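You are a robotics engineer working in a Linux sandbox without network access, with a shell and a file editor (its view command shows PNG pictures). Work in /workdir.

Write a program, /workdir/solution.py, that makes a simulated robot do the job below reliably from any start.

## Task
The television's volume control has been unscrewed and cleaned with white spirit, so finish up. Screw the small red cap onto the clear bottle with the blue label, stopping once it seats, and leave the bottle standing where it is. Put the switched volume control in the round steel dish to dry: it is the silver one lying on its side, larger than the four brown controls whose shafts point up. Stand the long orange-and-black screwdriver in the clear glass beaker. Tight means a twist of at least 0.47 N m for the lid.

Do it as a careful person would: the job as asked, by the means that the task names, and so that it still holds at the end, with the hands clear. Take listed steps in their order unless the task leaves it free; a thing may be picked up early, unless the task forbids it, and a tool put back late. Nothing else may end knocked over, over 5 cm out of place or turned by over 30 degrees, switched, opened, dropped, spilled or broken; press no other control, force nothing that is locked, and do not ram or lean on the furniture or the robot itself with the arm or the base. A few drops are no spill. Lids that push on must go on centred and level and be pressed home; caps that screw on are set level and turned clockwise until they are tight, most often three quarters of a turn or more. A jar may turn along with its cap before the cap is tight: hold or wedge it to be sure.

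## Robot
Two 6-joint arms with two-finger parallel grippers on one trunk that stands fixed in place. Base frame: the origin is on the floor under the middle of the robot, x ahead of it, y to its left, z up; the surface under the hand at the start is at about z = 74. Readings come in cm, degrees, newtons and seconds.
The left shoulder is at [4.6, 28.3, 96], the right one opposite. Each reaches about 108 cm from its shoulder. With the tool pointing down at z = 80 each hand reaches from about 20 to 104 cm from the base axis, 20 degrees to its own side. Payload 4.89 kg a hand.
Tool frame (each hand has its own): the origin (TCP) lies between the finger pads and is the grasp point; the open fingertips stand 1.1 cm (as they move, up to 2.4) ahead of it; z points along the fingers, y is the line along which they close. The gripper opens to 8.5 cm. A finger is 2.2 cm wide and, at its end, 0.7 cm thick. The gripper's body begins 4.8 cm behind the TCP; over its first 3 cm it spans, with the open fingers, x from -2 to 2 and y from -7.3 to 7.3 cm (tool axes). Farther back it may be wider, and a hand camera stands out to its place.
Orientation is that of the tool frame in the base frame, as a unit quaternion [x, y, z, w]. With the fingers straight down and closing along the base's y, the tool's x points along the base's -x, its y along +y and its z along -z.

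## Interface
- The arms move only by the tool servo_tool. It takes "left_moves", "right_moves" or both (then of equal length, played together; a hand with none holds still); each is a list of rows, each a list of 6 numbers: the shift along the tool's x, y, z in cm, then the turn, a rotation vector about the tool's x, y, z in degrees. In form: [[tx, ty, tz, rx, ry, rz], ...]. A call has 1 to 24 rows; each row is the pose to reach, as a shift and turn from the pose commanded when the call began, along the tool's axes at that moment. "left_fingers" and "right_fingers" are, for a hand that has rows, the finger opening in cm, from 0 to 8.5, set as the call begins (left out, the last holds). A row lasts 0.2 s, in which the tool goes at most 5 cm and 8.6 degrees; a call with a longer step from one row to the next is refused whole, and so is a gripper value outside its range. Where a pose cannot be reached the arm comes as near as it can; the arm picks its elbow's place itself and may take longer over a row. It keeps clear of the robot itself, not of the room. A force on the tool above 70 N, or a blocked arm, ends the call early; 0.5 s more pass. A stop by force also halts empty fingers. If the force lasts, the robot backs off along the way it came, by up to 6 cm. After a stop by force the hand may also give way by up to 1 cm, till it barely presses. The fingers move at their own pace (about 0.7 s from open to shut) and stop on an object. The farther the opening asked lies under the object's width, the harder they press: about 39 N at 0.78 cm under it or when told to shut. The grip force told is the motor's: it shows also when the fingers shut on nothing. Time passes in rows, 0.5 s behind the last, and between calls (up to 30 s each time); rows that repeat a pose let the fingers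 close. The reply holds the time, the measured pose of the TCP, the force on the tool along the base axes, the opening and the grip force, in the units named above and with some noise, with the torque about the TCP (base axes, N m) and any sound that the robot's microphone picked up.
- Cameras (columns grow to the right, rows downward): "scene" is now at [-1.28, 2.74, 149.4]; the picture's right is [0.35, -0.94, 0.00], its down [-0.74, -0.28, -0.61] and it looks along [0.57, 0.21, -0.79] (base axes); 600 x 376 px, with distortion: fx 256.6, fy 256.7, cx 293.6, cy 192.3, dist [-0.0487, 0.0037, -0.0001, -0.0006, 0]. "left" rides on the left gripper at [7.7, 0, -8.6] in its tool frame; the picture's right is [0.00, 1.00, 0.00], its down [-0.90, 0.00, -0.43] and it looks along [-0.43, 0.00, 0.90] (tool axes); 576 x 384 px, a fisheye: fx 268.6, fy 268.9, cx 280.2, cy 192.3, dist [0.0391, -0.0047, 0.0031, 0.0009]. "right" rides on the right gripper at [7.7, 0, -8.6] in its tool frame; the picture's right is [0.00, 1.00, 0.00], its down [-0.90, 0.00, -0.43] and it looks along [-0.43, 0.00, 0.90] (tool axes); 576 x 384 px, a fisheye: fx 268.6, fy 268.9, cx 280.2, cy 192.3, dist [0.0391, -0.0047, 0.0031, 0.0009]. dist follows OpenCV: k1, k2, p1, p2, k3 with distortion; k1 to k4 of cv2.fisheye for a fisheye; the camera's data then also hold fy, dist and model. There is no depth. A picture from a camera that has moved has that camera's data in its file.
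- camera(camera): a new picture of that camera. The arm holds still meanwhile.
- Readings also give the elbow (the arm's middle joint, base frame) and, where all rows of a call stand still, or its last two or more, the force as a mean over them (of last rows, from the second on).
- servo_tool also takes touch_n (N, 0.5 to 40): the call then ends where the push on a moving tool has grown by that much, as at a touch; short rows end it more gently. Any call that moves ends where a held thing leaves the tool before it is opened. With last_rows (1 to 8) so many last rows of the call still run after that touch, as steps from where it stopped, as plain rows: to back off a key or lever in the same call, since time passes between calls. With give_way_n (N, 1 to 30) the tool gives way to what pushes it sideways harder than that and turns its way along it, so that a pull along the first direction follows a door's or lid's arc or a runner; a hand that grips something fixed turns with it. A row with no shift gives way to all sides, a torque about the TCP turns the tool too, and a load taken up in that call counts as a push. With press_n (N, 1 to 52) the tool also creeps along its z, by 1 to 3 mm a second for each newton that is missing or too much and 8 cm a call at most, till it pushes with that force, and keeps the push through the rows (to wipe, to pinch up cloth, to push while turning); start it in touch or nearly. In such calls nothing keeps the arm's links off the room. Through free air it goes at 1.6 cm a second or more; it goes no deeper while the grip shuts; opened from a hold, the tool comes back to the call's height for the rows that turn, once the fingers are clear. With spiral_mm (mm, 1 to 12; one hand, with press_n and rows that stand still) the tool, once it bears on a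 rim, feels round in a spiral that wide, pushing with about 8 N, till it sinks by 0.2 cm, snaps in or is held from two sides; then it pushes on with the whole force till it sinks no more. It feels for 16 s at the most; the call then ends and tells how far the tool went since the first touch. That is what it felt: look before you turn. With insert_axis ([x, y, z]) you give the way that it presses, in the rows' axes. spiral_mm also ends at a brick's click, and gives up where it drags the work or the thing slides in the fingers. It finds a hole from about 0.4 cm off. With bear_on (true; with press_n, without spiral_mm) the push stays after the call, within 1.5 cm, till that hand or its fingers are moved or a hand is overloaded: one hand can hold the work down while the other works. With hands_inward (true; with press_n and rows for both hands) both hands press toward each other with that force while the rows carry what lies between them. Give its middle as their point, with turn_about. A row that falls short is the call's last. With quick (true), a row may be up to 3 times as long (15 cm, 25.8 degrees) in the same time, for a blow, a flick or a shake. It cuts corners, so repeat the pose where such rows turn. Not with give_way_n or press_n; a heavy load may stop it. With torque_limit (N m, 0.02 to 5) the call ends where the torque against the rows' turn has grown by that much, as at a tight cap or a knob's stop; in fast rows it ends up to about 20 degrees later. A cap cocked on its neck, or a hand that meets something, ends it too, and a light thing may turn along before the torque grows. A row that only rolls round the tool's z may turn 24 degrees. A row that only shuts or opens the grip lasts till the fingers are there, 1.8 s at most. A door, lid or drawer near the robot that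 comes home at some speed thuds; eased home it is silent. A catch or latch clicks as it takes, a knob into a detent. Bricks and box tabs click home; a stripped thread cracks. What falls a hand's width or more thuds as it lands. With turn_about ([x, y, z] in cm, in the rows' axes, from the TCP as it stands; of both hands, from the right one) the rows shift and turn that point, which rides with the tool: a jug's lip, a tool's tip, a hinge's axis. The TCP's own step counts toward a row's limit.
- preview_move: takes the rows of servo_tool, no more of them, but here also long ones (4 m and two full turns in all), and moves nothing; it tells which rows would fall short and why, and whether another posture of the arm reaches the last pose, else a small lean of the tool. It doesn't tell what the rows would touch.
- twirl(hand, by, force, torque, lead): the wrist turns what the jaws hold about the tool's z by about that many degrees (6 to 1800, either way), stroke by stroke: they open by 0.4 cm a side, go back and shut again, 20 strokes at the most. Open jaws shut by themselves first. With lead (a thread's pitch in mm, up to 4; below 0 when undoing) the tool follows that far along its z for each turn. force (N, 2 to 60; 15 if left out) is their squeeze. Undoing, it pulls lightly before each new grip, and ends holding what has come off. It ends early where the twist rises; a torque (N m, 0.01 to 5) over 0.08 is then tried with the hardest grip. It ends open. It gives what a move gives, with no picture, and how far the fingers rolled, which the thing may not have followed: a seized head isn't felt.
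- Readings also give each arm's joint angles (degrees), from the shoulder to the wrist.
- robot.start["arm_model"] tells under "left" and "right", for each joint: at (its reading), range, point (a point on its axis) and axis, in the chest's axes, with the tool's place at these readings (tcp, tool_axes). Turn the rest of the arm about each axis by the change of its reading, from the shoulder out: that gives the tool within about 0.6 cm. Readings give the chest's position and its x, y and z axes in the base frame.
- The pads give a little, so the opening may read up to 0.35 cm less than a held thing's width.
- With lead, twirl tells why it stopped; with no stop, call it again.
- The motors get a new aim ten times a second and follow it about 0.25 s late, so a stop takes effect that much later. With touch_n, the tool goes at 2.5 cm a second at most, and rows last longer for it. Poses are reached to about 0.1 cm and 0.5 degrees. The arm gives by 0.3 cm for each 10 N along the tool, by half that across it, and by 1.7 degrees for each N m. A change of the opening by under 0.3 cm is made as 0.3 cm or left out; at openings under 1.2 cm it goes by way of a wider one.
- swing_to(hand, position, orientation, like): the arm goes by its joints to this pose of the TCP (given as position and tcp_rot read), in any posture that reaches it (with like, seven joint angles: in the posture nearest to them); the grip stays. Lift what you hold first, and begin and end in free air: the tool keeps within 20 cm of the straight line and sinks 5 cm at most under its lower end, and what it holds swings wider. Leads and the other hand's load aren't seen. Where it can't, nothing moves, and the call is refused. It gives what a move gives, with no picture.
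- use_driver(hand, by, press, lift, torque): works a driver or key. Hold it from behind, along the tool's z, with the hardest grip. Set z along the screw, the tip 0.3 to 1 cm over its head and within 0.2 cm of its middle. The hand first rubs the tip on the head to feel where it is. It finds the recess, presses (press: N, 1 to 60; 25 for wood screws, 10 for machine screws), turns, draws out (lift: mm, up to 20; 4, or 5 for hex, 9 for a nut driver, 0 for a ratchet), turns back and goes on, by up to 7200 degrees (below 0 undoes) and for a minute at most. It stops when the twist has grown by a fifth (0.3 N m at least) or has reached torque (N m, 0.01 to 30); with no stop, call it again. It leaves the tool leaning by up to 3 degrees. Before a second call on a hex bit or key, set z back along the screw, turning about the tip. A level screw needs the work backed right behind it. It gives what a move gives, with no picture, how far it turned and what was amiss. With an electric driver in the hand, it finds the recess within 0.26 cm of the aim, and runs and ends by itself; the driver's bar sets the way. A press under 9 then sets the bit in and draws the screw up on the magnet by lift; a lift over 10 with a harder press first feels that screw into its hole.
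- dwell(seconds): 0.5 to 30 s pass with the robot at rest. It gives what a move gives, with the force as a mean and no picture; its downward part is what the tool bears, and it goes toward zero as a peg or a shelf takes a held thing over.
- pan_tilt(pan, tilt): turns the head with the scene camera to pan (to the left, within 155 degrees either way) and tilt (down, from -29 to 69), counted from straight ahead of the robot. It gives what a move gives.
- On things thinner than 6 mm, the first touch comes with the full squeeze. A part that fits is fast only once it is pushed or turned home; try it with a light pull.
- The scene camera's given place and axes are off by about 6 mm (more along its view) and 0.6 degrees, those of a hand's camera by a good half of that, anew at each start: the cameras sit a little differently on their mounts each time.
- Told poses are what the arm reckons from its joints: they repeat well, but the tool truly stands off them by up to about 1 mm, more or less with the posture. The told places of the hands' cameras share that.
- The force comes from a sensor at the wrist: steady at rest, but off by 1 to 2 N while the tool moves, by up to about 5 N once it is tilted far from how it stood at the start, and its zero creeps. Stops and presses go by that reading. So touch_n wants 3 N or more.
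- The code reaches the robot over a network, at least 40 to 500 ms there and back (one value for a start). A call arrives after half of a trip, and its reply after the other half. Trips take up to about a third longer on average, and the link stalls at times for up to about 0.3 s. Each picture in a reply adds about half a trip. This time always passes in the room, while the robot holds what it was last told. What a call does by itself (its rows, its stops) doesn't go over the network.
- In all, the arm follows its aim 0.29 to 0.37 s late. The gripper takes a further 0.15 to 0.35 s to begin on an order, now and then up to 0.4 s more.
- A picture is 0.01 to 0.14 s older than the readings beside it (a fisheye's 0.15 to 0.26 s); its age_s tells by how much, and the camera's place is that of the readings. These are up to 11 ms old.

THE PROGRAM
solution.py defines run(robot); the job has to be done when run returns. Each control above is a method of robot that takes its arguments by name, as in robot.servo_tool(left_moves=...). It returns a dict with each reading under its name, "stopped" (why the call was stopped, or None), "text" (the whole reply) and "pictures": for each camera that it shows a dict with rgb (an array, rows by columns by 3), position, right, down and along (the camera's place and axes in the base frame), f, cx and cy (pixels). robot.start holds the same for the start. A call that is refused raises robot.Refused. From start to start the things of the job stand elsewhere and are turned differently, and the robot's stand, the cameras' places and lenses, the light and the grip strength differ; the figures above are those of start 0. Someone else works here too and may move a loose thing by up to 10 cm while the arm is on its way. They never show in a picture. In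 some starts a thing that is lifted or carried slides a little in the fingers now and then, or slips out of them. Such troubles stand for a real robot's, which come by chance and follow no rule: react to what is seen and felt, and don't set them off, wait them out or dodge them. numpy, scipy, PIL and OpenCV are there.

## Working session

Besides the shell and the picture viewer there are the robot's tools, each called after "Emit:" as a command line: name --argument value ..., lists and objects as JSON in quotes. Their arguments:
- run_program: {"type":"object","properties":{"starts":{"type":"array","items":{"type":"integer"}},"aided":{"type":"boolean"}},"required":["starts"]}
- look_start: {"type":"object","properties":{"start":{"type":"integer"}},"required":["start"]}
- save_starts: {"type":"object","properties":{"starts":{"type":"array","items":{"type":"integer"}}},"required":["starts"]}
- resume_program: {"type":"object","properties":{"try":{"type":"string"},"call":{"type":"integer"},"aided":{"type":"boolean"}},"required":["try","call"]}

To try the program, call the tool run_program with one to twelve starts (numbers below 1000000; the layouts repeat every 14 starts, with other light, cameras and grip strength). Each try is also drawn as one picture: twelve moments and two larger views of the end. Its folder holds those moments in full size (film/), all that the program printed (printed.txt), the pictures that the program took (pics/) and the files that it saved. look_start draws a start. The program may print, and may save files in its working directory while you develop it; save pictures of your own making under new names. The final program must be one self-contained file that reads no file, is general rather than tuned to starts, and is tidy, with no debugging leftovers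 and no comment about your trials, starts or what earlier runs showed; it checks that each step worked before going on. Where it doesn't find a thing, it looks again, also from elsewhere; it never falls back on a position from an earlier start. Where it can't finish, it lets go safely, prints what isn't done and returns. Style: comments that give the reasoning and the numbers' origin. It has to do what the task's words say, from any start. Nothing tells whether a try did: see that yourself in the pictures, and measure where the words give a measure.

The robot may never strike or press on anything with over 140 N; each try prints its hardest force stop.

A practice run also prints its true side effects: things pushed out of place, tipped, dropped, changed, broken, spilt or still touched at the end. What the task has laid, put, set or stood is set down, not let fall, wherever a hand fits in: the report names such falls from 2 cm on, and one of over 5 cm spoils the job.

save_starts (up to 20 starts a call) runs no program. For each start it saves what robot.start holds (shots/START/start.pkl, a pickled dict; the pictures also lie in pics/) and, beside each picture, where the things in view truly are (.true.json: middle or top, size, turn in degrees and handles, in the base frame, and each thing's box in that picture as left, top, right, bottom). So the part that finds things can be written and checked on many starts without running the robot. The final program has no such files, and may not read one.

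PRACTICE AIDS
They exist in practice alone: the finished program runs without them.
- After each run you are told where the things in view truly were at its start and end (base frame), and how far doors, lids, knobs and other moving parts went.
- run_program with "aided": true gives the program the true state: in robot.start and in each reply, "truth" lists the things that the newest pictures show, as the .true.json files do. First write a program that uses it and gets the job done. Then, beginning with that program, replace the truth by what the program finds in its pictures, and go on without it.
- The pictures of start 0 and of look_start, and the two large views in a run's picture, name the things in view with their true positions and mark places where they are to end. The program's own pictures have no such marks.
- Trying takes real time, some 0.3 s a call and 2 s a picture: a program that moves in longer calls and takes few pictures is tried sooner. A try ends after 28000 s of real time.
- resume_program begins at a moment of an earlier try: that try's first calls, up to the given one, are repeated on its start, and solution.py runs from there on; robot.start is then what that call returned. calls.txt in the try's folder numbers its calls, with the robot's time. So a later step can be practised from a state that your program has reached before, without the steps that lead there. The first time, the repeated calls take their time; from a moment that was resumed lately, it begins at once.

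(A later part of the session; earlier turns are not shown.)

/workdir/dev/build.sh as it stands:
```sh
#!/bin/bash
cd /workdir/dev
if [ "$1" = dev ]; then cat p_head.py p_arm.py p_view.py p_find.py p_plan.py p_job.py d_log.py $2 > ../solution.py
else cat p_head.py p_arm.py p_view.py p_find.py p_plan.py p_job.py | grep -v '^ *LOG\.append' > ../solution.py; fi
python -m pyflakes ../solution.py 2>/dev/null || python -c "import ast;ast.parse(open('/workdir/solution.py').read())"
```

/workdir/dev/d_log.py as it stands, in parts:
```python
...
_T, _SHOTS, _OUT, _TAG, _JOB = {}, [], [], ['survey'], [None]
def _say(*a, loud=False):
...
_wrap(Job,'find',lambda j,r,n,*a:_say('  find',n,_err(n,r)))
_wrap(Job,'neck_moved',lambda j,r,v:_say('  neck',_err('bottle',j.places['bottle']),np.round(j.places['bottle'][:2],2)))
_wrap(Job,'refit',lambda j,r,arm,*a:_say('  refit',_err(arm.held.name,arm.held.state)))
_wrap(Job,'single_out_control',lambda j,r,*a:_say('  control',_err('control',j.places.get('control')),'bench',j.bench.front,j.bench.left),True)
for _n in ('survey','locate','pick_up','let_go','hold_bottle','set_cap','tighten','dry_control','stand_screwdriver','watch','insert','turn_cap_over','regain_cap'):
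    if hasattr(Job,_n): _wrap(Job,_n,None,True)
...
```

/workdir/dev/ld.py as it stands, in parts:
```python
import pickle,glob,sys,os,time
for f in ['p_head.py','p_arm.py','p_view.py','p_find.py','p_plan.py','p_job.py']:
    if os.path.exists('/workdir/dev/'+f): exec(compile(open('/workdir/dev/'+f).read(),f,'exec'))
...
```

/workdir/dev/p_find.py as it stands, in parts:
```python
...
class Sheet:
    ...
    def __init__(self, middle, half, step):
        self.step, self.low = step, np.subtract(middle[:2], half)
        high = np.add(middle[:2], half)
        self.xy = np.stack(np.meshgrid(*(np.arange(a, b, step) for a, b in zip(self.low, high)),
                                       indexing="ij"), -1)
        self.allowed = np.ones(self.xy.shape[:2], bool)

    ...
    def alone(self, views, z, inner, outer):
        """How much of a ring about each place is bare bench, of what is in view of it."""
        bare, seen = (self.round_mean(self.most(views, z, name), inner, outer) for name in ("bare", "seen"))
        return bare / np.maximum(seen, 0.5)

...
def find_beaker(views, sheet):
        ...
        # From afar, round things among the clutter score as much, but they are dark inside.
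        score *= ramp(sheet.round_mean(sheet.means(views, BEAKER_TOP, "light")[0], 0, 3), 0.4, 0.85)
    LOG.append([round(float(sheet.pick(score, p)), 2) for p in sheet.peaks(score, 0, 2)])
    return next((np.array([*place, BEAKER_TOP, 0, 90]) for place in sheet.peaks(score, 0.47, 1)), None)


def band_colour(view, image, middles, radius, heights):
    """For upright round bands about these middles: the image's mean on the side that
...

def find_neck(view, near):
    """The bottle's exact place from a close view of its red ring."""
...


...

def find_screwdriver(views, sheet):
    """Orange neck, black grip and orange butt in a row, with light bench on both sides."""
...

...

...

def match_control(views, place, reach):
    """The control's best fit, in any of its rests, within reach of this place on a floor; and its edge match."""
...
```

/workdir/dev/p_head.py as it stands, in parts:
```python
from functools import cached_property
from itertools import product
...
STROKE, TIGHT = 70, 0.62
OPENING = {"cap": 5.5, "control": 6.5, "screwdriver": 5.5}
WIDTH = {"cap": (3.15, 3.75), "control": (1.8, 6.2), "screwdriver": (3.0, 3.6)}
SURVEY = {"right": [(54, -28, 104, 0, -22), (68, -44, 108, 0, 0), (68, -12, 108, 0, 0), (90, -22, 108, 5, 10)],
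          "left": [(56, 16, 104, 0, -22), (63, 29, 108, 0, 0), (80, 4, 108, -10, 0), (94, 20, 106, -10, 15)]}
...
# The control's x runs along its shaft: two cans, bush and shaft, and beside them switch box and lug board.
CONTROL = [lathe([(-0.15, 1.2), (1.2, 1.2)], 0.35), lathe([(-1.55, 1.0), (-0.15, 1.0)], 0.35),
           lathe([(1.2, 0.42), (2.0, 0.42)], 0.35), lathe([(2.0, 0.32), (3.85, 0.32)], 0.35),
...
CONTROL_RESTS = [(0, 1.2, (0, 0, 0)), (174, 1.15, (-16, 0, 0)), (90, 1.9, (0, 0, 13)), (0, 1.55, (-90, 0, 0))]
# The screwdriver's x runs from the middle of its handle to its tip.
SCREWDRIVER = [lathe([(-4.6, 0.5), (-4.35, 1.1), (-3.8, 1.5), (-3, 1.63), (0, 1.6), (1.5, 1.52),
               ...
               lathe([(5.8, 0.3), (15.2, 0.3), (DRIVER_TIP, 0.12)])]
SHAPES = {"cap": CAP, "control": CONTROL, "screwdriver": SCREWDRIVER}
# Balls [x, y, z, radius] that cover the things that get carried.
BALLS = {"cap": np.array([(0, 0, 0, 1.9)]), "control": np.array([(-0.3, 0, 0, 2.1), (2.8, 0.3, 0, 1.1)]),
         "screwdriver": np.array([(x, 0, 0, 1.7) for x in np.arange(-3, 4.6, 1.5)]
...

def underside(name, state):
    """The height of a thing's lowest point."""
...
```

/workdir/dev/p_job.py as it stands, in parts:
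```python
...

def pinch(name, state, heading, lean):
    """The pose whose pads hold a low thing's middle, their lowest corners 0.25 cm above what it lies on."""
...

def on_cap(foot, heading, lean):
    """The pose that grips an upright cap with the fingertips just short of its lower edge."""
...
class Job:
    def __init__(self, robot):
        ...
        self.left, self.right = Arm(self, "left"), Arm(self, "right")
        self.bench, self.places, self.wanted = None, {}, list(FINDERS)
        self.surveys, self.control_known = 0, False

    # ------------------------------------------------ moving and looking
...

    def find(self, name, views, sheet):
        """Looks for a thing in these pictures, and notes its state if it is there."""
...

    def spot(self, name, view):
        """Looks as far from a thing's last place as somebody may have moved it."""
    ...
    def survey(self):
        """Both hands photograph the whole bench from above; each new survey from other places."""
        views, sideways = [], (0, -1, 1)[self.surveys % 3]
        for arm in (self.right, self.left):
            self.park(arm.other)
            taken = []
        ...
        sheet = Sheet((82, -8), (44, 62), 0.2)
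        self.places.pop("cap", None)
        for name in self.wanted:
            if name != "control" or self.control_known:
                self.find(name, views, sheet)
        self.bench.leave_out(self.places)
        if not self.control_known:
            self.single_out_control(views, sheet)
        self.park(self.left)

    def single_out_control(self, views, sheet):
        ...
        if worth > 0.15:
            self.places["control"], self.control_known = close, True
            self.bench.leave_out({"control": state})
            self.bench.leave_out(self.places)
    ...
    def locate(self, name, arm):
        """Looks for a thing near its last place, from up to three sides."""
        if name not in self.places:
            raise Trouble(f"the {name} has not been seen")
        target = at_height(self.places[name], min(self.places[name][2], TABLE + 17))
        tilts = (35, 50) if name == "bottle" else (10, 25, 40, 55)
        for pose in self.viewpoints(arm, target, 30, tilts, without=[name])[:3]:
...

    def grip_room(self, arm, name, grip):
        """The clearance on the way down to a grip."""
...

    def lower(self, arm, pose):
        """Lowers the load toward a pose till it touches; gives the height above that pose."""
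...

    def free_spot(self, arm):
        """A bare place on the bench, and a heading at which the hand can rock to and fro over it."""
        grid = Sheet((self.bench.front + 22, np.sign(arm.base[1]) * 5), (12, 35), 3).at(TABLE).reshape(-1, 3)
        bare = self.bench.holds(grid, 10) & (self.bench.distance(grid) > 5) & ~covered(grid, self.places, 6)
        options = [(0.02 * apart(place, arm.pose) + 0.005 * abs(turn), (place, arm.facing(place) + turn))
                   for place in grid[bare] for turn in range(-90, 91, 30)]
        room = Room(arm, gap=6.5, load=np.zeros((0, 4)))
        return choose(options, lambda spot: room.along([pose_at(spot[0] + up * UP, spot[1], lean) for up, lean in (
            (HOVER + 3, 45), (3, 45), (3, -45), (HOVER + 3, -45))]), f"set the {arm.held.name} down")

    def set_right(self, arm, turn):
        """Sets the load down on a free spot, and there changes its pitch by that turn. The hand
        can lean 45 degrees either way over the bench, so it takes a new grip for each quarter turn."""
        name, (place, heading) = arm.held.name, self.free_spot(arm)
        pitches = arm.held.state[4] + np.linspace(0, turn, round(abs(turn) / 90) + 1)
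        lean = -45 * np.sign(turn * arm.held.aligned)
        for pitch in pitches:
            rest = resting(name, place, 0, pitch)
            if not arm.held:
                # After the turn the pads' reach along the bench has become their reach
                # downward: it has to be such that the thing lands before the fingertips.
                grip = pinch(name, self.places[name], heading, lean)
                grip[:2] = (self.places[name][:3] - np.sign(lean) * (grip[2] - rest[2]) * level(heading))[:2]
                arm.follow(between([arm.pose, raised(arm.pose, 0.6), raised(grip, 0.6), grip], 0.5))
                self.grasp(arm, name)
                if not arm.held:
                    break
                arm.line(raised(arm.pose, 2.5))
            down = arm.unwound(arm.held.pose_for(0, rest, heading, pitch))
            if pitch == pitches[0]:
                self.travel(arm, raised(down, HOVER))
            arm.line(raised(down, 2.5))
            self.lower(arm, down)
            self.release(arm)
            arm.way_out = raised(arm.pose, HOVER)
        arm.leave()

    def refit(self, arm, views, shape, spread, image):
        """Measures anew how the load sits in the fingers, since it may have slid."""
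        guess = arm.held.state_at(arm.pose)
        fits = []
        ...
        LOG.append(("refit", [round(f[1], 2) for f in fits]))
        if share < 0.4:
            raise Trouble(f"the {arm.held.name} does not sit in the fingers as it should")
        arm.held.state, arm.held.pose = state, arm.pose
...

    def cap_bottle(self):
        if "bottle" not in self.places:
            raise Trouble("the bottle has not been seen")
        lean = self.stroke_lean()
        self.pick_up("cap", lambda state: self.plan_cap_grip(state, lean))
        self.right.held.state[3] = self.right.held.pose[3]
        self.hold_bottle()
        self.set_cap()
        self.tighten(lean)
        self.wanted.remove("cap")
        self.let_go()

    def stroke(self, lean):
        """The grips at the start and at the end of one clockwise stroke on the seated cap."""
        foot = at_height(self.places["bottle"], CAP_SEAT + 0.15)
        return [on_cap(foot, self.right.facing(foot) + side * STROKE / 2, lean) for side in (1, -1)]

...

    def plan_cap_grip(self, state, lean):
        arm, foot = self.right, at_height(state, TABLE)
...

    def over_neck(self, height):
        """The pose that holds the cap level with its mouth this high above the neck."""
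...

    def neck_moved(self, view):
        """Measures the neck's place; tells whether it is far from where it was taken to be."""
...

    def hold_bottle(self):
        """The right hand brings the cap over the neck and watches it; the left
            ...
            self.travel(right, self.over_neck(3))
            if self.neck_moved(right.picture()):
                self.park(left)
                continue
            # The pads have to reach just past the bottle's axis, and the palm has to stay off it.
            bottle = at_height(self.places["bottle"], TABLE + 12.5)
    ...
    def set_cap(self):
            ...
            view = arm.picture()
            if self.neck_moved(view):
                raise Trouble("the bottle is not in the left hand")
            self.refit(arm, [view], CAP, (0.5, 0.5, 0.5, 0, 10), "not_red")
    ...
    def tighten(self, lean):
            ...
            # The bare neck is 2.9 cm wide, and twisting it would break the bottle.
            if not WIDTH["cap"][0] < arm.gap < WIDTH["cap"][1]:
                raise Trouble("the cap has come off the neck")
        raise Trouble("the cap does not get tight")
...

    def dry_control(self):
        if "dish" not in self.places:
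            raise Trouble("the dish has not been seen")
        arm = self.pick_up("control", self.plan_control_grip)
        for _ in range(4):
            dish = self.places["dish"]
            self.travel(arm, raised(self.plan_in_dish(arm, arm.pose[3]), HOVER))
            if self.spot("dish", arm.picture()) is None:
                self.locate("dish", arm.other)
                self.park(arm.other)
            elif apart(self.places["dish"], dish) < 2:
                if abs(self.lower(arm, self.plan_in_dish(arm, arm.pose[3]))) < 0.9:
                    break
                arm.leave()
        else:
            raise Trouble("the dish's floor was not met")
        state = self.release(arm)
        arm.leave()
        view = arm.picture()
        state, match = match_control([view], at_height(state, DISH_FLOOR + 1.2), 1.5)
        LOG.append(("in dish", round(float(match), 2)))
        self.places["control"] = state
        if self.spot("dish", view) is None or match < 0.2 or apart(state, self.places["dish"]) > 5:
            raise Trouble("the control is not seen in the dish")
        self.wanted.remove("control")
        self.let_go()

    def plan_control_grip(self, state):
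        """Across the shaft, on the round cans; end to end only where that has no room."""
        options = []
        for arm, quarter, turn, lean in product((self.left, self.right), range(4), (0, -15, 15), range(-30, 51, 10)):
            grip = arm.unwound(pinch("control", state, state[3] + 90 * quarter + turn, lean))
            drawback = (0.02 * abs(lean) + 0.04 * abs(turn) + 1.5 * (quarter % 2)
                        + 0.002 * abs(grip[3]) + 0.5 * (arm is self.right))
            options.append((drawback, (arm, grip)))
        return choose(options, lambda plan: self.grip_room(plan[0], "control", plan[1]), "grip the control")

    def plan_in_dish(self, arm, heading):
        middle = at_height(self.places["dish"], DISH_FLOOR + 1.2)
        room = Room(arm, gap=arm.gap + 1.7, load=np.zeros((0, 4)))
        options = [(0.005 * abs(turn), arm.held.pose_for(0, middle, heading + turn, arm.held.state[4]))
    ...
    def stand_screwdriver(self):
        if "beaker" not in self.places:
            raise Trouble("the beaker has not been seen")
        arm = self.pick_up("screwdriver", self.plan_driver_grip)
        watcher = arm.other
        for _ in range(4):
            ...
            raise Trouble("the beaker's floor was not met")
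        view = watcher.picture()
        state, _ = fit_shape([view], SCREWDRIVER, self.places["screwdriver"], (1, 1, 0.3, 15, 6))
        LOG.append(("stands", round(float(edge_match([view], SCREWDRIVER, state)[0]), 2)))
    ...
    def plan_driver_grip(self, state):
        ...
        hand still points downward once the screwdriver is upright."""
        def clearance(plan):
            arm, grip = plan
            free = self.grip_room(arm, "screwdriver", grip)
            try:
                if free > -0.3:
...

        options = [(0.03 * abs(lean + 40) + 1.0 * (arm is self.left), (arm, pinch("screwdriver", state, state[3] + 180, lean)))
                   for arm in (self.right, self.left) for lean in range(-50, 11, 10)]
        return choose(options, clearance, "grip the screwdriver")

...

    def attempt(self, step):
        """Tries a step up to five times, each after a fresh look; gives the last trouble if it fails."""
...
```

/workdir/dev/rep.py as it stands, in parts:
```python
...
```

View /workdir/pics/z.png

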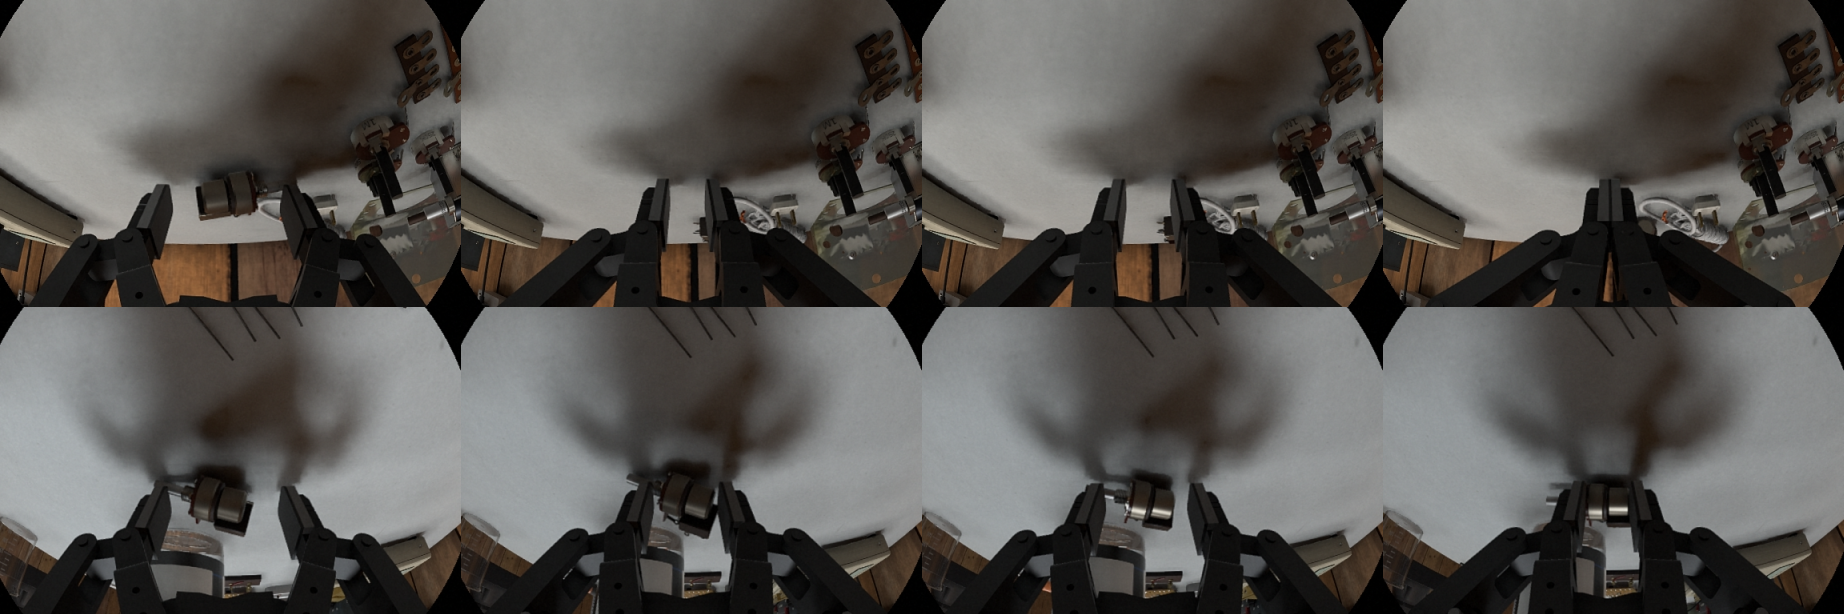

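```bash
cd /workdir/dev; cp -r /workdir/dev /workdir/dev_bak_1000 2>/dev/null
cat > e1.py <<'E'
from rep import rep
# ---- head
rep('p_head.py','''OPENING = {"cap": 5.5, "control": 6.5, "screwdriver": 5.5}
WIDTH = {"cap": (3.15, 3.75), "control": (1.8, 6.2), "screwdriver": (3.0, 3.6)}
''','''SLACK = 2.2
''')
s=open('p_head.py').read()
a=s.index("CONTROL = [lathe"); b=s.index("# The screwdriver's x runs")
s=s[:a]+'''CONTROL = [lathe([(-0.15, 1.2), (1.2, 1.2)], 0.6), lathe([(-1.55, 1.0), (-0.15, 1.0)], 0.6),
           lathe([(1.2, 0.42), (2.0, 0.42)], 0.6), lathe([(2.0, 0.32), (3.85, 0.32)], 0.6),
           np.array(list(product((-2.0, -0.1), (-0.95, -0.05), (-1.15, 0.75)))),
           np.array(list(product((0.85, 1.15), (-1.05, 0.25), (-0.9, 0.9))))]
# The lugs are too thin to show in an outline, but the fingers meet them.
LUGS = np.array([(-1.0, -1.8, 0), (1.0, -1.8, 0)])
# It lies on its flat side; after a fall it may lie upside down, on its back or on its round side.
# For each: its pitch, the height of its middle, how it is tipped besides (a rotation vector in its
# own frame), and the change of pitch that sets it right (from the round side: onto its back).
Rest = namedtuple("Rest", "pitch height tipped turn")
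RESTS = [Rest(0, 1.2, (0, 0, 0), 0), Rest(174, 1.1, (-16, 0, 0), -174),
         Rest(90, 1.95, (0, 0, 13), -90), Rest(0, 1.8, (-90, 0, 0), 90)]
'''+s[b:]
s=s.replace('from functools import','from collections import namedtuple\nfrom functools import')
s=s.replace('"control": CONTROL, "screwdriver": SCREWDRIVER}','"control": CONTROL + [LUGS], "screwdriver": SCREWDRIVER}')
s=s.replace('(2.8, 0.3, 0, 1.1)','(2.8, 0.6, 0, 1.1)')
a=s.index("def underside")
s=s[:a]+'''def extent(name, state, direction):
    """How far a thing reaches from its middle against and along a direction."""
    reach = (placed(np.vstack(SHAPES[name]), state) - state[:3]) @ direction
    return np.array([reach.min(), reach.max()])


def resting(name, place, yaw, pitch):
    """The state of a thing that rests on this place."""
    state = np.array([*place[:3], yaw, pitch], float)
    return raised(state, -extent(name, state, UP)[0])
'''
open('p_head.py','w').write(s)

# ---- find
rep('p_find.py','''        self.step, self.low = step, np.subtract(middle[:2], half)
        high = np.add(middle[:2], half)
        self.xy = np.stack(np.meshgrid(*(np.arange(a, b, step) for a, b in zip(self.low, high)),
                                       indexing="ij"), -1)
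''','''        self.middle, self.step, self.low = middle[:2], step, np.subtract(middle[:2], half)
        lines = [np.arange(low, high, step) for low, high in zip(self.low, np.add(middle[:2], half))]
        self.xy = np.stack(np.meshgrid(*lines, indexing="ij"), -1)
''')
rep('p_find.py','''        """How much of a ring about each place is bare bench, of what is in view of it."""
        bare, seen = (self.round_mean(self.most(views, z, name), inner, outer) for name in ("bare", "seen"))
''','''        """How much of a ring about each place is bare bench, of what is allowed and in view of it."""
        bare, seen = (self.round_mean(self.most(views, z, name) * self.allowed, inner, outer)
                      for name in ("bare", "seen"))
''')
rep('p_find.py','''0, 3), 0.4, 0.85)
''','''0, 3), 0.4, 0.85)
    else:
        # In one slanting picture the rim may score only 0.38 and chance edges up
        # to 0.5, so the last known place, the sheet's middle, is given the benefit.
        score += np.where(np.linalg.norm(sheet.xy - sheet.middle, axis=-1) < 1.5, 0.1, -0.05)
''')
s=open('p_find.py').read()
a=s.index("def find_neck"); b=s.index("def find_screwdriver")
s=s[:a]+'''def find_neck(view, near, cap):
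    """The bottle's exact place from a close view of its red ring; the cap, red as well, is blanked out."""
    hull = cv2.convexHull(np.int32(view.project(placed(1.25 * CAP[0], cap))))
    shown = cv2.fillConvexPoly(np.ones_like(view.seen), hull, 0)
    for half, step, image in ((2.5, 0.1, view.red), (0.25, 0.015, view.redness)):
        middles = Sheet(near, half, step).xy
        score, _ = band_colour(view, image * shown, middles, RING_RADIUS, RING + np.array([-0.12, 0, 0.12]))
        near = middles[np.unravel_index(score.argmax(), score.shape)]
        LOG.append(round(float(score.max()), 2))
        if image is view.red and score.max() < 0.45:
            return None
    return np.array([*near, BOTTLE_TOP, 0, 90])


def right_way_round(view, cap):
    """The cap's outline hardly tells mouth from top, but inside its rim the mouth is dark."""
    end = np.sign((view.place - cap[:3]) @ (placed([1, 0, 0], cap) - cap[:3]))
    inside, rim = (np.median(view.sample(view.light, placed(lathe([(end * CAP_HEIGHT / 2, radius)]), cap)))
                   for radius in (1.2, 1.55))
    LOG.append(("mouth", int(end), round(float(inside / rim), 2)))
    return cap if (inside < 0.8 * rim) == (end < 0) else np.array([*cap[:3], cap[3] + 180, -cap[4]])


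def find_cap(views, sheet):
    """The cap on end or on its side."""
    red, = sheet.means(views, TABLE + 1.4, "red")
    guesses = [(CAP_HEIGHT / 2, 0, 90)] + [(CAP_RADIUS, yaw, 0) for yaw in range(0, 180, 45)]
    for place in sheet.peaks(sheet.round_mean(red, 0, 1.8), 0.35, 3):
        best, fits = clearest(views, at_height(place, TABLE + 1), 2), []
        for height, yaw, pitch in guesses:
            state, _ = fit_shape(best, CAP, (*place, TABLE + height, yaw, pitch),
                                 (1, 1, 0, 0 if pitch else 45, 0), "not_red")
            fits.append(fit_shape(best[:1], CAP, right_way_round(best[0], state),
                                  (0.3, 0.3, 0, 0 if pitch else 10, 0), "not_red"))
            if fits[0][1] > 0.9:
                break
        state, share = max(fits, key=lambda fit: fit[1])
        LOG.append([round(fits[0][1], 2), round(max([f[1] for f in fits[1:]], default=0), 2)])
        if share > 0.45:
            return state
    return None


'''+s[b:]
a=s.index("def match_control")
s=s[:a]+'''def match_control(views, place, reach, rests):
    """The control's best fit within reach of this place on a floor: edge match, state and rest."""
    steps = np.arange(-reach, reach + 0.01, 0.15 + 0.03 * reach)
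    shifts = np.array([(x, y, 0, 0, 0) for x, y in product(steps, steps) if np.hypot(x, y) <= reach])
    fits = []
    for rest in rests:
        shape = [Rotation.from_rotvec(rest.tipped, degrees=True).apply(part) for part in CONTROL]
        states = np.array([(*place + rest.height * UP, yaw, rest.pitch) for yaw in range(0, 360, 12)])
        matches = np.array([edge_match(views, shape, state, shifts[:, :3]) for state in states])
        state, _ = fit_shape(views, shape, states[matches.max(1).argmax()] + shifts[matches.max(0).argmax()],
                             (0.3, 0.3, 0, 6, 0))
        fits.append((edge_match(views, shape, state)[0], state, rest))
    LOG.append(np.round([f[0] for f in fits], 2)) if len(rests) > 1 else None
    return max(fits, key=lambda fit: fit[0])


def rank_controls(views, sheet, rests=RESTS[:1]):
    """Lumps of the control's size, as (worth, match, state), the likeliest first: the control
    has its outline, shaft and all, and lies by itself, while the brown ones stand in a bunch."""
    z = TABLE + 1.2
    red, orange = sheet.means(views, z, "red", "orange")
    solid = sheet.most(views, z, "seen") - sheet.most(views, z, "bare") - red - orange
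    lump = sheet.round_mean(solid * sheet.allowed, 0, 1.7) * sheet.alone(views, z, 3.2, 4.7)
    options = []
    for place in sheet.peaks(lump, 0.4, 6):
        place = at_height(place, TABLE)
        match, state, _ = match_control(clearest(views, place, 2), place, 1.2, rests)
        options.append((match * sheet.pick(lump, state) ** 3, match, state))
    options.sort(key=lambda option: -option[0])
    LOG.append([(round(float(o[0]), 2), round(float(o[1]), 2)) for o in options[:2]])
    return options


def find_control(views, sheet, rests, dish):
    """On a sheet that leaves out the clutter and the other things, or else in the dish."""
    for worth, match, state in rank_controls(views, sheet, rests):
        if worth > 0.06 and match > 0.25:
            return state
    if dish is None:
        return None
    floor = at_height(dish, DISH_FLOOR)
    match, state, _ = match_control(clearest(views, floor, 2), floor, 4.2, rests)
    LOG.append(("dish?", round(float(match), 2)))
    return state if match > 0.35 else None


FINDERS = {"bottle": find_bottle, "dish": find_dish, "beaker": find_beaker, "cap": find_cap,
           "screwdriver": find_screwdriver}
'''
open('p_find.py','w').write(s)
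E
python e1.py; cat t29.py; cat t30.py | head -40; cat t31.py | head -30
```

```text
from ld import *
ims=[]
for r in allruns('013'):
    for i,v in enumerate(views(r)):
        if v.tag=='dry_control' and 'control' in v.T and v.T['control']['centre'][2]<77 and not v.held:
            t=v.T['control']; LOG.clear(); st,m=match_control([v],at_height(t['centre'],DISH_FLOOR),1.2); print(r,i,t['tilt'],LOG[0],(st[:2]-t['centre'][:2]).round(1))
            ims.append(crop(v,true(v,'dish'),10,250)[0]); ims.append(np.dstack([crop(v,true(v,'dish'),10,250,u8(np.linalg.norm(v.edges,axis=2)))[0]]*3))
mont(ims,6,rgb=True)
from ld import *
from collections import defaultdict
D=pickle.load(open('/tmp/ctl.pkl','rb')); rng=np.random.default_rng(0)
def mkv(d): v=View(d[5],d[6],d[7]); v.place,v.axes=d[9],d[10]; return v
G=defaultdict(list)
for d in D: G[(d[0],tuple(d[4]),d[3])].append(d)
M=[]
for g in G.values():
    if len(g)<2: continue
    vs=[mkv(d) for d in g[:3]]; d=g[0]; LOG.clear(); st,m=match_control(vs,at_height(d[4]+rng.normal(0,.4,3),TABLE),1.2); s=LOG[0]; k=d[2]
    mg=s[k]-np.delete(s,k).max(); M.append(mg); base=max(np.linalg.norm(a.place-b.place) for a in vs for b in vs)
    print(d[0],d[1],k,len(vs),s,round(mg,2),'base',round(base))
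from ld import *
D=[]
for r in allruns('010'):
    if r[:3] in ('015','016','017','018','019'): continue
    seen=set()
    for i,v in enumerate(views(r)):
        if 'beaker' not in v.T or v.tag=='survey': continue
        b=true(v,'beaker'); b[2]=83.3; ring=b[:3]+3.4*level(np.arange(0,360,30))
        key=(v.cam,tuple(np.round(v.place/3)),v.tag)
        if key in seen or np.linalg.norm(v.place-b[:3])>42 or v.sample(v.seen,ring).mean()<0.7: continue
        seen.add(key); D.append((r,i,v.tag,b,None,v.picture,v.frame,v.gap,None,v.place,v.axes))
pickle.dump(D,open('/tmp/bk.pkl','wb')); print(len(D))
```

```bash
cd /workdir/dev; cat > e2.py <<'E'
from rep import rep
F='p_job.py'
def cut(a,b,new):
    s=open(F).read(); assert s.count(a)==1,(a,s.count(a)); i=s.index(a); j=s.index(b,i) if b else len(s); open(F,'w').write(s[:i]+new+s[j:])
cut('def pinch(','def on_cap','''def width(name, state, heading):
    """How far apart the pads of a hand with this heading stop on a thing."""
    return np.ptp(extent(name, state, level(heading + 90)))


''')
rep(F,'''        self.bench, self.places, self.wanted = None, {}, list(FINDERS)
        self.surveys, self.control_known = 0, False
''','''        self.bench, self.places, self.wanted = None, {}, [*FINDERS, "control"]
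        self.surveys, self.in_doubt = 0, True
        # How the control rests, and whether it has been handled since that was seen.
        self.rest, self.handled = RESTS[0], False
''')
cut('    def find(self','    def spot(','''    def last_seen(self, name):
        if name not in self.places:
            raise Trouble(f"the {name} has not been seen")
        return self.places[name]

    def floor(self, place):
        """The spot of the bench or the dish under this place."""
        in_dish = "dish" in self.places and apart(place, self.places["dish"]) < DISH_RADIUS
        return at_height(place, DISH_FLOOR if in_dish else TABLE)

    def find(self, name, views, sheet):
        """Looks for a thing in these pictures, and notes its state if it is there."""
        sheet.allowed = self.bench.holds(sheet.xy, -2)
        if name == "control":
            others = {other: state for other, state in self.places.items() if other != name}
            sheet.allowed &= ~covered(sheet.xy, others, 0.5) & (self.bench.sheet.pick(self.bench.height, sheet.xy) < 1)
            state = find_control(views, sheet, RESTS if self.handled else [self.rest], others.get("dish"))
        else:
            state = FINDERS[name](views, sheet)
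        if state is not None:
            self.places[name] = state
        return state

''')
rep(F,'''        """Both hands photograph the whole bench from above; each new survey from other places."""
''','''        """Both hands photograph the whole bench from above; each new survey from other places."""
        if not self.in_doubt:
            return
''')
rep(F,'''        self.places.pop("cap", None)
        for name in self.wanted:
            if name != "control" or self.control_known:
                self.find(name, views, sheet)
        self.bench.leave_out(self.places)
        if not self.control_known:
            self.single_out_control(views, sheet)
        self.park(self.left)
''','''        known = self.handled or "control" in self.places
        for name in self.wanted:
            if name != "control" or known:
                self.find(name, views, sheet)
        self.bench.leave_out(self.places)
        if not known:
            self.single_out_control(views, sheet)
        self.park(self.left)
        self.in_doubt = False
''')
rep(F,'''            self.places["control"], self.control_known = close, True
''','''            self.places["control"] = close
''')
rep(F,'''        if name not in self.places:
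            raise Trouble(f"the {name} has not been seen")
        target = at_height(self.places[name], min(self.places[name][2], TABLE + 17))
''','''        state = self.last_seen(name)
        target = at_height(state, min(state[2], TABLE + 17))
''')
cut('    def grip_room(','    def lower(','''    def pinch(self, name, state, heading, lean):
        """The pose whose pads shut evenly on a low thing, about 1 cm behind their
        tips, and with their lowest corners 0.25 cm above what it lies on."""
        a, side, tip = np.radians(lean), level(heading + 90), fingertip(width(name, state, heading))
        middle = self.floor(state) + extent(name, state, side).mean() * side
        up = 0.25 + tip * np.cos(a) + 1.1 * abs(np.sin(a))
        return pose_at(middle + up * UP - (tip - 1.05) * np.sin(a) * level(heading), heading, lean)

    def pinches(self, name, state, turns):
        """Grips for either hand, with their drawbacks. `turns` gives the
        headings that will do, counted from the thing's yaw, and a drawback for each."""
        for arm, turn, lean in product((self.left, self.right), turns, range(-30, 51, 10)):
            grip = arm.unwound(self.pinch(name, state, state[3] + turn, lean))
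            far_side = state[1] * arm.base[1] < 0
            yield turns[turn] + 0.02 * abs(lean) + 0.002 * abs(grip[3]) + 0.3 * far_side, (arm, grip)

    def grip_room(self, name, arm, grip):
        """The clearance on the way down to a grip."""
        gap = width(name, self.places[name], grip[3]) + SLACK
        return Room(arm, [name], gap).along([grip, raised(grip, HOVER)])

    def pick_up(self, name, plan):
        """plan() gives arm and grip. The hand looks from above the grip, and
        goes down only when the thing is still where the plan has it."""
        for _ in range(5):
            arm, grip = plan()
            planned = self.places[name]
            self.park(arm.other)
            self.travel(arm, raised(grip, HOVER), fingers=width(name, planned, grip[3]) + SLACK)
            view = arm.picture()
            if "beaker" in self.places and apart(self.places["beaker"], grip) < 25:
                self.spot("beaker", view)
            state = self.spot(name, view)
            if state is None:
                self.locate(name, arm)
                continue
            # The cap is gripped alike whichever way its mouth points.
            turn = wrap(2 * (state[3] - planned[3])) / 2 if name == "cap" else wrap(state[3] - planned[3])
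            grip = shifted(swung(grip, planned, turn), state[:3] - planned[:3])
            if (apart(state, planned) > 2 or abs(turn) > 20 or state[4] != planned[4]
                    or self.grip_room(name, arm, grip) < -0.4):
                continue
            arm.line(raised(grip, HOVER))
            if not arm.enter(grip) or arm.pose[2] < grip[2] + 0.4:
                self.grasp(arm, name)
            arm.leave()
            if arm.held:
                return arm
        raise Trouble(f"the {name} could not be gripped")

    def grasp(self, arm, name):
        """Shuts the fingers, and opens them again unless they stop at the thing's width."""
        expected = width(name, self.places[name], arm.pose[3])
        self.handled |= name == "control"
        arm.fingers(0)
        # On its round side the control is 1.2 cm narrower.
        if abs(arm.gap - expected + 1.2 * (name == "control" and self.rest is RESTS[3] and expected < 5)) < 0.45:
            arm.held = Held(name, self.places.pop(name), arm.pose)
        else:
            arm.fingers(expected + SLACK)

''')
cut('    def free_spot(','    def refit(','''    def free_spot(self, arm):
        """A bare place near the middle of the bench, and a heading at which the hand can rock to and fro over it."""
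        middle = (self.bench.front + 20, 0)
        grid = Sheet(middle, (15, 36), 3).at(TABLE).reshape(-1, 3)
        bare = self.bench.holds(grid, 10) & (self.bench.distance(grid) > 5) & ~covered(grid, self.places, 6)
        options = [(0.02 * apart(place, middle) + 0.005 * abs(turn), (place, arm.facing(place) + turn))
                   for place in grid[bare] for turn in range(-90, 91, 30)]
        room = Room(arm, gap=arm.gap + SLACK, load=np.zeros((0, 4)))
        rocking = ((HOVER + 3, 45), (3, 45), (3, -45), (HOVER + 3, -45))
        return choose(options, lambda spot: room.along([pose_at(spot[0] + up * UP, spot[1], lean) for up, lean in rocking]),
                      f"set the {arm.held.name} down")

    def set_right(self, arm, turn):
        """Sets the load down on a free spot, and there changes its pitch by that turn. The hand
        can lean 45 degrees either way over the bench, so it takes a new grip for each quarter turn."""
        name, (place, heading) = arm.held.name, self.free_spot(arm)
        # Held end to end it cannot be turned, but on the free spot there is room for a better grip.
        quarters = round(abs(turn) / 90) if abs(arm.held.aligned) > 0.7 else 0
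        lean = -45 * np.sign(turn * arm.held.aligned)
        for quarter, pitch in enumerate(arm.held.state[4] + np.linspace(0, turn, quarters + 1)):
            rest = resting(name, place, 0, pitch)
            if quarter:
                # After the turn the pads' reach along the bench has become their reach
                # downward: it has to be such that the thing lands before the fingertips.
                grip = self.pinch(name, self.places[name], heading, lean)
                grip[:2] = (self.places[name][:3] - np.sign(lean) * (grip[2] - rest[2]) * level(heading))[:2]
                arm.follow(between([arm.pose, raised(arm.pose, 0.6), arm.unwound(raised(grip, 0.6))], 0.5))
                arm.line(grip)
                self.grasp(arm, name)
                if not arm.held:
                    break
                arm.line(raised(arm.pose, 2.5))
            down = arm.unwound(arm.held.pose_for(0, rest, heading, pitch))
            if not quarter:
                self.travel(arm, raised(down, HOVER))
            arm.line(raised(down, 2.5))
            self.lower(arm, down)
            self.release(arm)[2] = rest[2]
            arm.way_out = raised(arm.pose, HOVER)
        arm.leave()

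''')
cut('    def cap_bottle(','    def stroke(','''    def cap_bottle(self):
        lean = self.stroke_lean()
        for _ in range(4):
            arm = self.pick_up("cap", lambda: self.plan_cap_grip(lean))
            cap = arm.held.state
            if cap[4]:
                cap[3] = arm.held.pose[3]
            if arm is self.right and cap[4] == 90 and abs(arm.held.pose[4] - lean) < 2:
                self.hold_bottle()
                self.set_cap()
                return self.tighten(lean)
            self.set_right(arm, 90 - cap[4])
        raise Trouble("the cap does not stay upright")

''')
rep(F,'''        foot = at_height(self.places["bottle"], CAP_SEAT + 0.15)
''','''        foot = at_height(self.last_seen("bottle"), CAP_SEAT + 0.15)
''')
cut('    def plan_cap_grip(','    def over_neck(','''    def plan_cap_grip(self, lean):
        """The grip for screwing it on; failing that, any grip with which to set it right."""
        state = self.last_seen("cap")
        turns = dict.fromkeys(range(0, 360, 15), 3) if state[4] else {0: 0, 180: 0, 90: 2, 270: 2}
        options = list(self.pinches("cap", state, turns))
        if state[4] == 90:
            arm, foot = self.right, at_height(state, TABLE)
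            options += [(0.005 * abs(turn), (arm, on_cap(foot, arm.facing(foot) + turn, lean)))
                        for turn in range(-150, 151, 10)]
        return choose(options, lambda plan: self.grip_room("cap", *plan), "grip the cap")

''')
cut('    def neck_moved(','    def hold_bottle(','''    def neck_stayed(self, view, within):
        """Measures the neck's place; tells whether it is seen, and this near to where it was."""
        before = self.places["bottle"]
        neck = find_neck(view, before, self.right.held.state_at(self.right.pose))
        if neck is not None:
            self.places["bottle"] = neck
        return neck is not None and apart(neck, before) < within

''')
rep(F,'''            if self.neck_moved(right.picture()):
                self.park(left)
                continue
''','''            if not self.neck_stayed(right.picture(), 1.5):
                self.locate("bottle", left)
                self.park(left)
                continue
''')
rep(F,'''            self.neck_moved(right.picture())
            if apart(self.places["bottle"], bottle) > 0.3:
                continue
''','''            if not self.neck_stayed(right.picture(), 0.3):
                self.park(left)
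                continue
''')
rep(F,'''            if self.neck_moved(view):
''','''            if not self.neck_stayed(view, 1.0):
''')
rep(F,'''            if not WIDTH["cap"][0] < arm.gap < WIDTH["cap"][1]:
''','''            if abs(arm.gap - 2 * CAP_RADIUS) > 0.3:
''')
cut('    def dry_control(','    def plan_in_dish(','''    def dry_control(self):
        for _ in range(5):
            self.last_seen("dish")
            arm = self.pick_up("control", self.plan_control_grip)
            if self.rest.turn:
                self.set_right(arm, self.rest.turn)
                continue
            self.put_in_dish(arm)
            view = arm.picture()
            self.spot("dish", view)
            match, state, rest = match_control([view], self.floor(self.places["control"]), 1.5, RESTS)
            if match < 0.35 or rest.turn:
                state, rest = self.inspect_control(), self.rest
            if not rest.turn and self.floor(state)[2] == DISH_FLOOR:
                return
        raise Trouble("the control does not come to lie in the dish")

    def inspect_control(self):
        """Tells how the control rests. One picture can be read wrongly, so it is looked at from three sides."""
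        state = self.last_seen("control")
        arm = self.left if state[1] > -15 else self.right
        self.park(arm.other)
        views = []
        for pose in self.viewpoints(arm, state, 22, (30, 45, 15))[:3]:
            self.travel(arm, pose, fingers=8.5)
            views.append(arm.picture())
        if not views or self.find("control", views, Sheet(state, 16, 0.1)) is None:
            raise Trouble("the control is not where it was")
        _, self.places["control"], self.rest = match_control(views, self.floor(self.places["control"]), 1.2, RESTS)
        self.handled = False
        return self.places["control"]

    def plan_control_grip(self):
        """Across the shaft, on the round cans; askew or end to end only where that has no room."""
        state = self.inspect_control() if self.handled else self.last_seen("control")
        turns = {0: 0, 180: 0, 90: 2, 270: 2} | dict.fromkeys((-12, 12, 168, 192), 1.8)
        return choose(self.pinches("control", state, turns), lambda plan: self.grip_room("control", *plan),
                      "grip the control")

    def put_in_dish(self, arm):
        for _ in range(4):
            dish = self.places["dish"]
            self.travel(arm, raised(self.plan_in_dish(arm, arm.pose[3]), HOVER))
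            if self.spot("dish", arm.picture()) is None:
                self.locate("dish", arm.other)
                self.park(arm.other)
            elif apart(self.places["dish"], dish) < 2:
                if abs(self.lower(arm, self.plan_in_dish(arm, arm.pose[3]))) < 0.9:
                    self.release(arm)
                arm.leave()
                if not arm.held:
                    return
        raise Trouble("the dish's floor was not met")

''')
rep(F,'''        if "beaker" not in self.places:
            raise Trouble("the beaker has not been seen")
        arm = self.pick_up("screwdriver", self.plan_driver_grip)
''','''        arm = self.pick_up("screwdriver", self.plan_driver_grip)
''')
cut('''        view = watcher.picture()
        state, _''','''        def clearance(plan):
            arm, grip''','''        # Its outline matches by 0.65 or more where it stands as it was left.
        for view in (looker.picture() for looker in (watcher, arm)):
            state, _ = fit_shape([view], SCREWDRIVER, self.places["screwdriver"], (1, 1, 0.3, 15, 6))
            LOG.append(("stands", round(float(edge_match([view], SCREWDRIVER, state)[0]), 2)))
            if edge_match([view], SCREWDRIVER, state)[0] > 0.4:
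                return
        del self.places["screwdriver"]
        raise Trouble("the screwdriver is not seen in the beaker")

    def plan_driver_grip(self):
        """From the handle's end, the camera toward the tip, leaning so that the
        hand still points downward once the screwdriver is upright."""
        state = self.last_seen("screwdriver")
        self.last_seen("beaker")

''')
rep(F,'''            free = self.grip_room(arm, "screwdriver", grip)
''','''            free = self.grip_room("screwdriver", arm, grip)
''')
rep(F,'''        options = [(0.03 * abs(lean + 40) + 1.0 * (arm is self.left), (arm, pinch("screwdriver", state, state[3] + 180, lean)))
''','''        options = [(0.03 * abs(lean + 40) + 1.0 * (arm is self.left),
                    (arm, self.pinch("screwdriver", state, state[3] + 180, lean)))
''')
rep(F,'''        if share < 0.4:
            raise Trouble(f"the {arm.held.name} does not sit''','''        if share < 0.3:
            raise Trouble(f"the {arm.held.name} does not sit''')
cut('    def attempt(',None,'''    def attempt(self, *steps):
        """Runs the steps, after a trouble all of them anew, five times at most; gives the trouble that remains."""
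        for _ in range(5):
            try:
                for step in steps:
                    step()
                return None
            except (Trouble, self.robot.Refused) as error:
                trouble, self.in_doubt = error, True
                print(f"Trouble: {error}.")
        return trouble


def run(robot):
    job = Job(robot)
    for name, step, goal in (("cap", job.cap_bottle, "screw the cap on"),
                             ("control", job.dry_control, "put the volume control in the dish"),
                             ("screwdriver", job.stand_screwdriver, "stand the screwdriver in the beaker")):
        trouble = job.attempt(job.let_go, job.survey, step)
        job.wanted.remove(name)
        if trouble:
            print(f"Not done: {goal}, since {trouble}.")
    trouble = job.attempt(job.let_go)
    if trouble:
        print(f"Not done: take the hands away, since {trouble}.")
''')
rep('d_log.py',"_wrap(Job,'neck_moved',lambda j,r,v:","_wrap(Job,'neck_stayed',lambda j,r,*a:")
rep('d_log.py',"'turn_cap_over','regain_cap'","'set_right','put_in_dish','inspect_control'")
rep('d_log.py',"for _n in ('survey'","_wrap(Job,'inspect_control',lambda j,r:_say('  rest',RESTS.index(j.rest),_err('control',r),'tilt',_T.get('control',{}).get('tilt')))\nfor _n in ('survey'")
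E
python e2.py && ./build.sh dev; grep -n "OPENING\|WIDTH\|underside\|control_known" p_*.py
```

```text
p_job.py:311:        room = Room(self.right, ["bottle"], OPENING["cap"])
```

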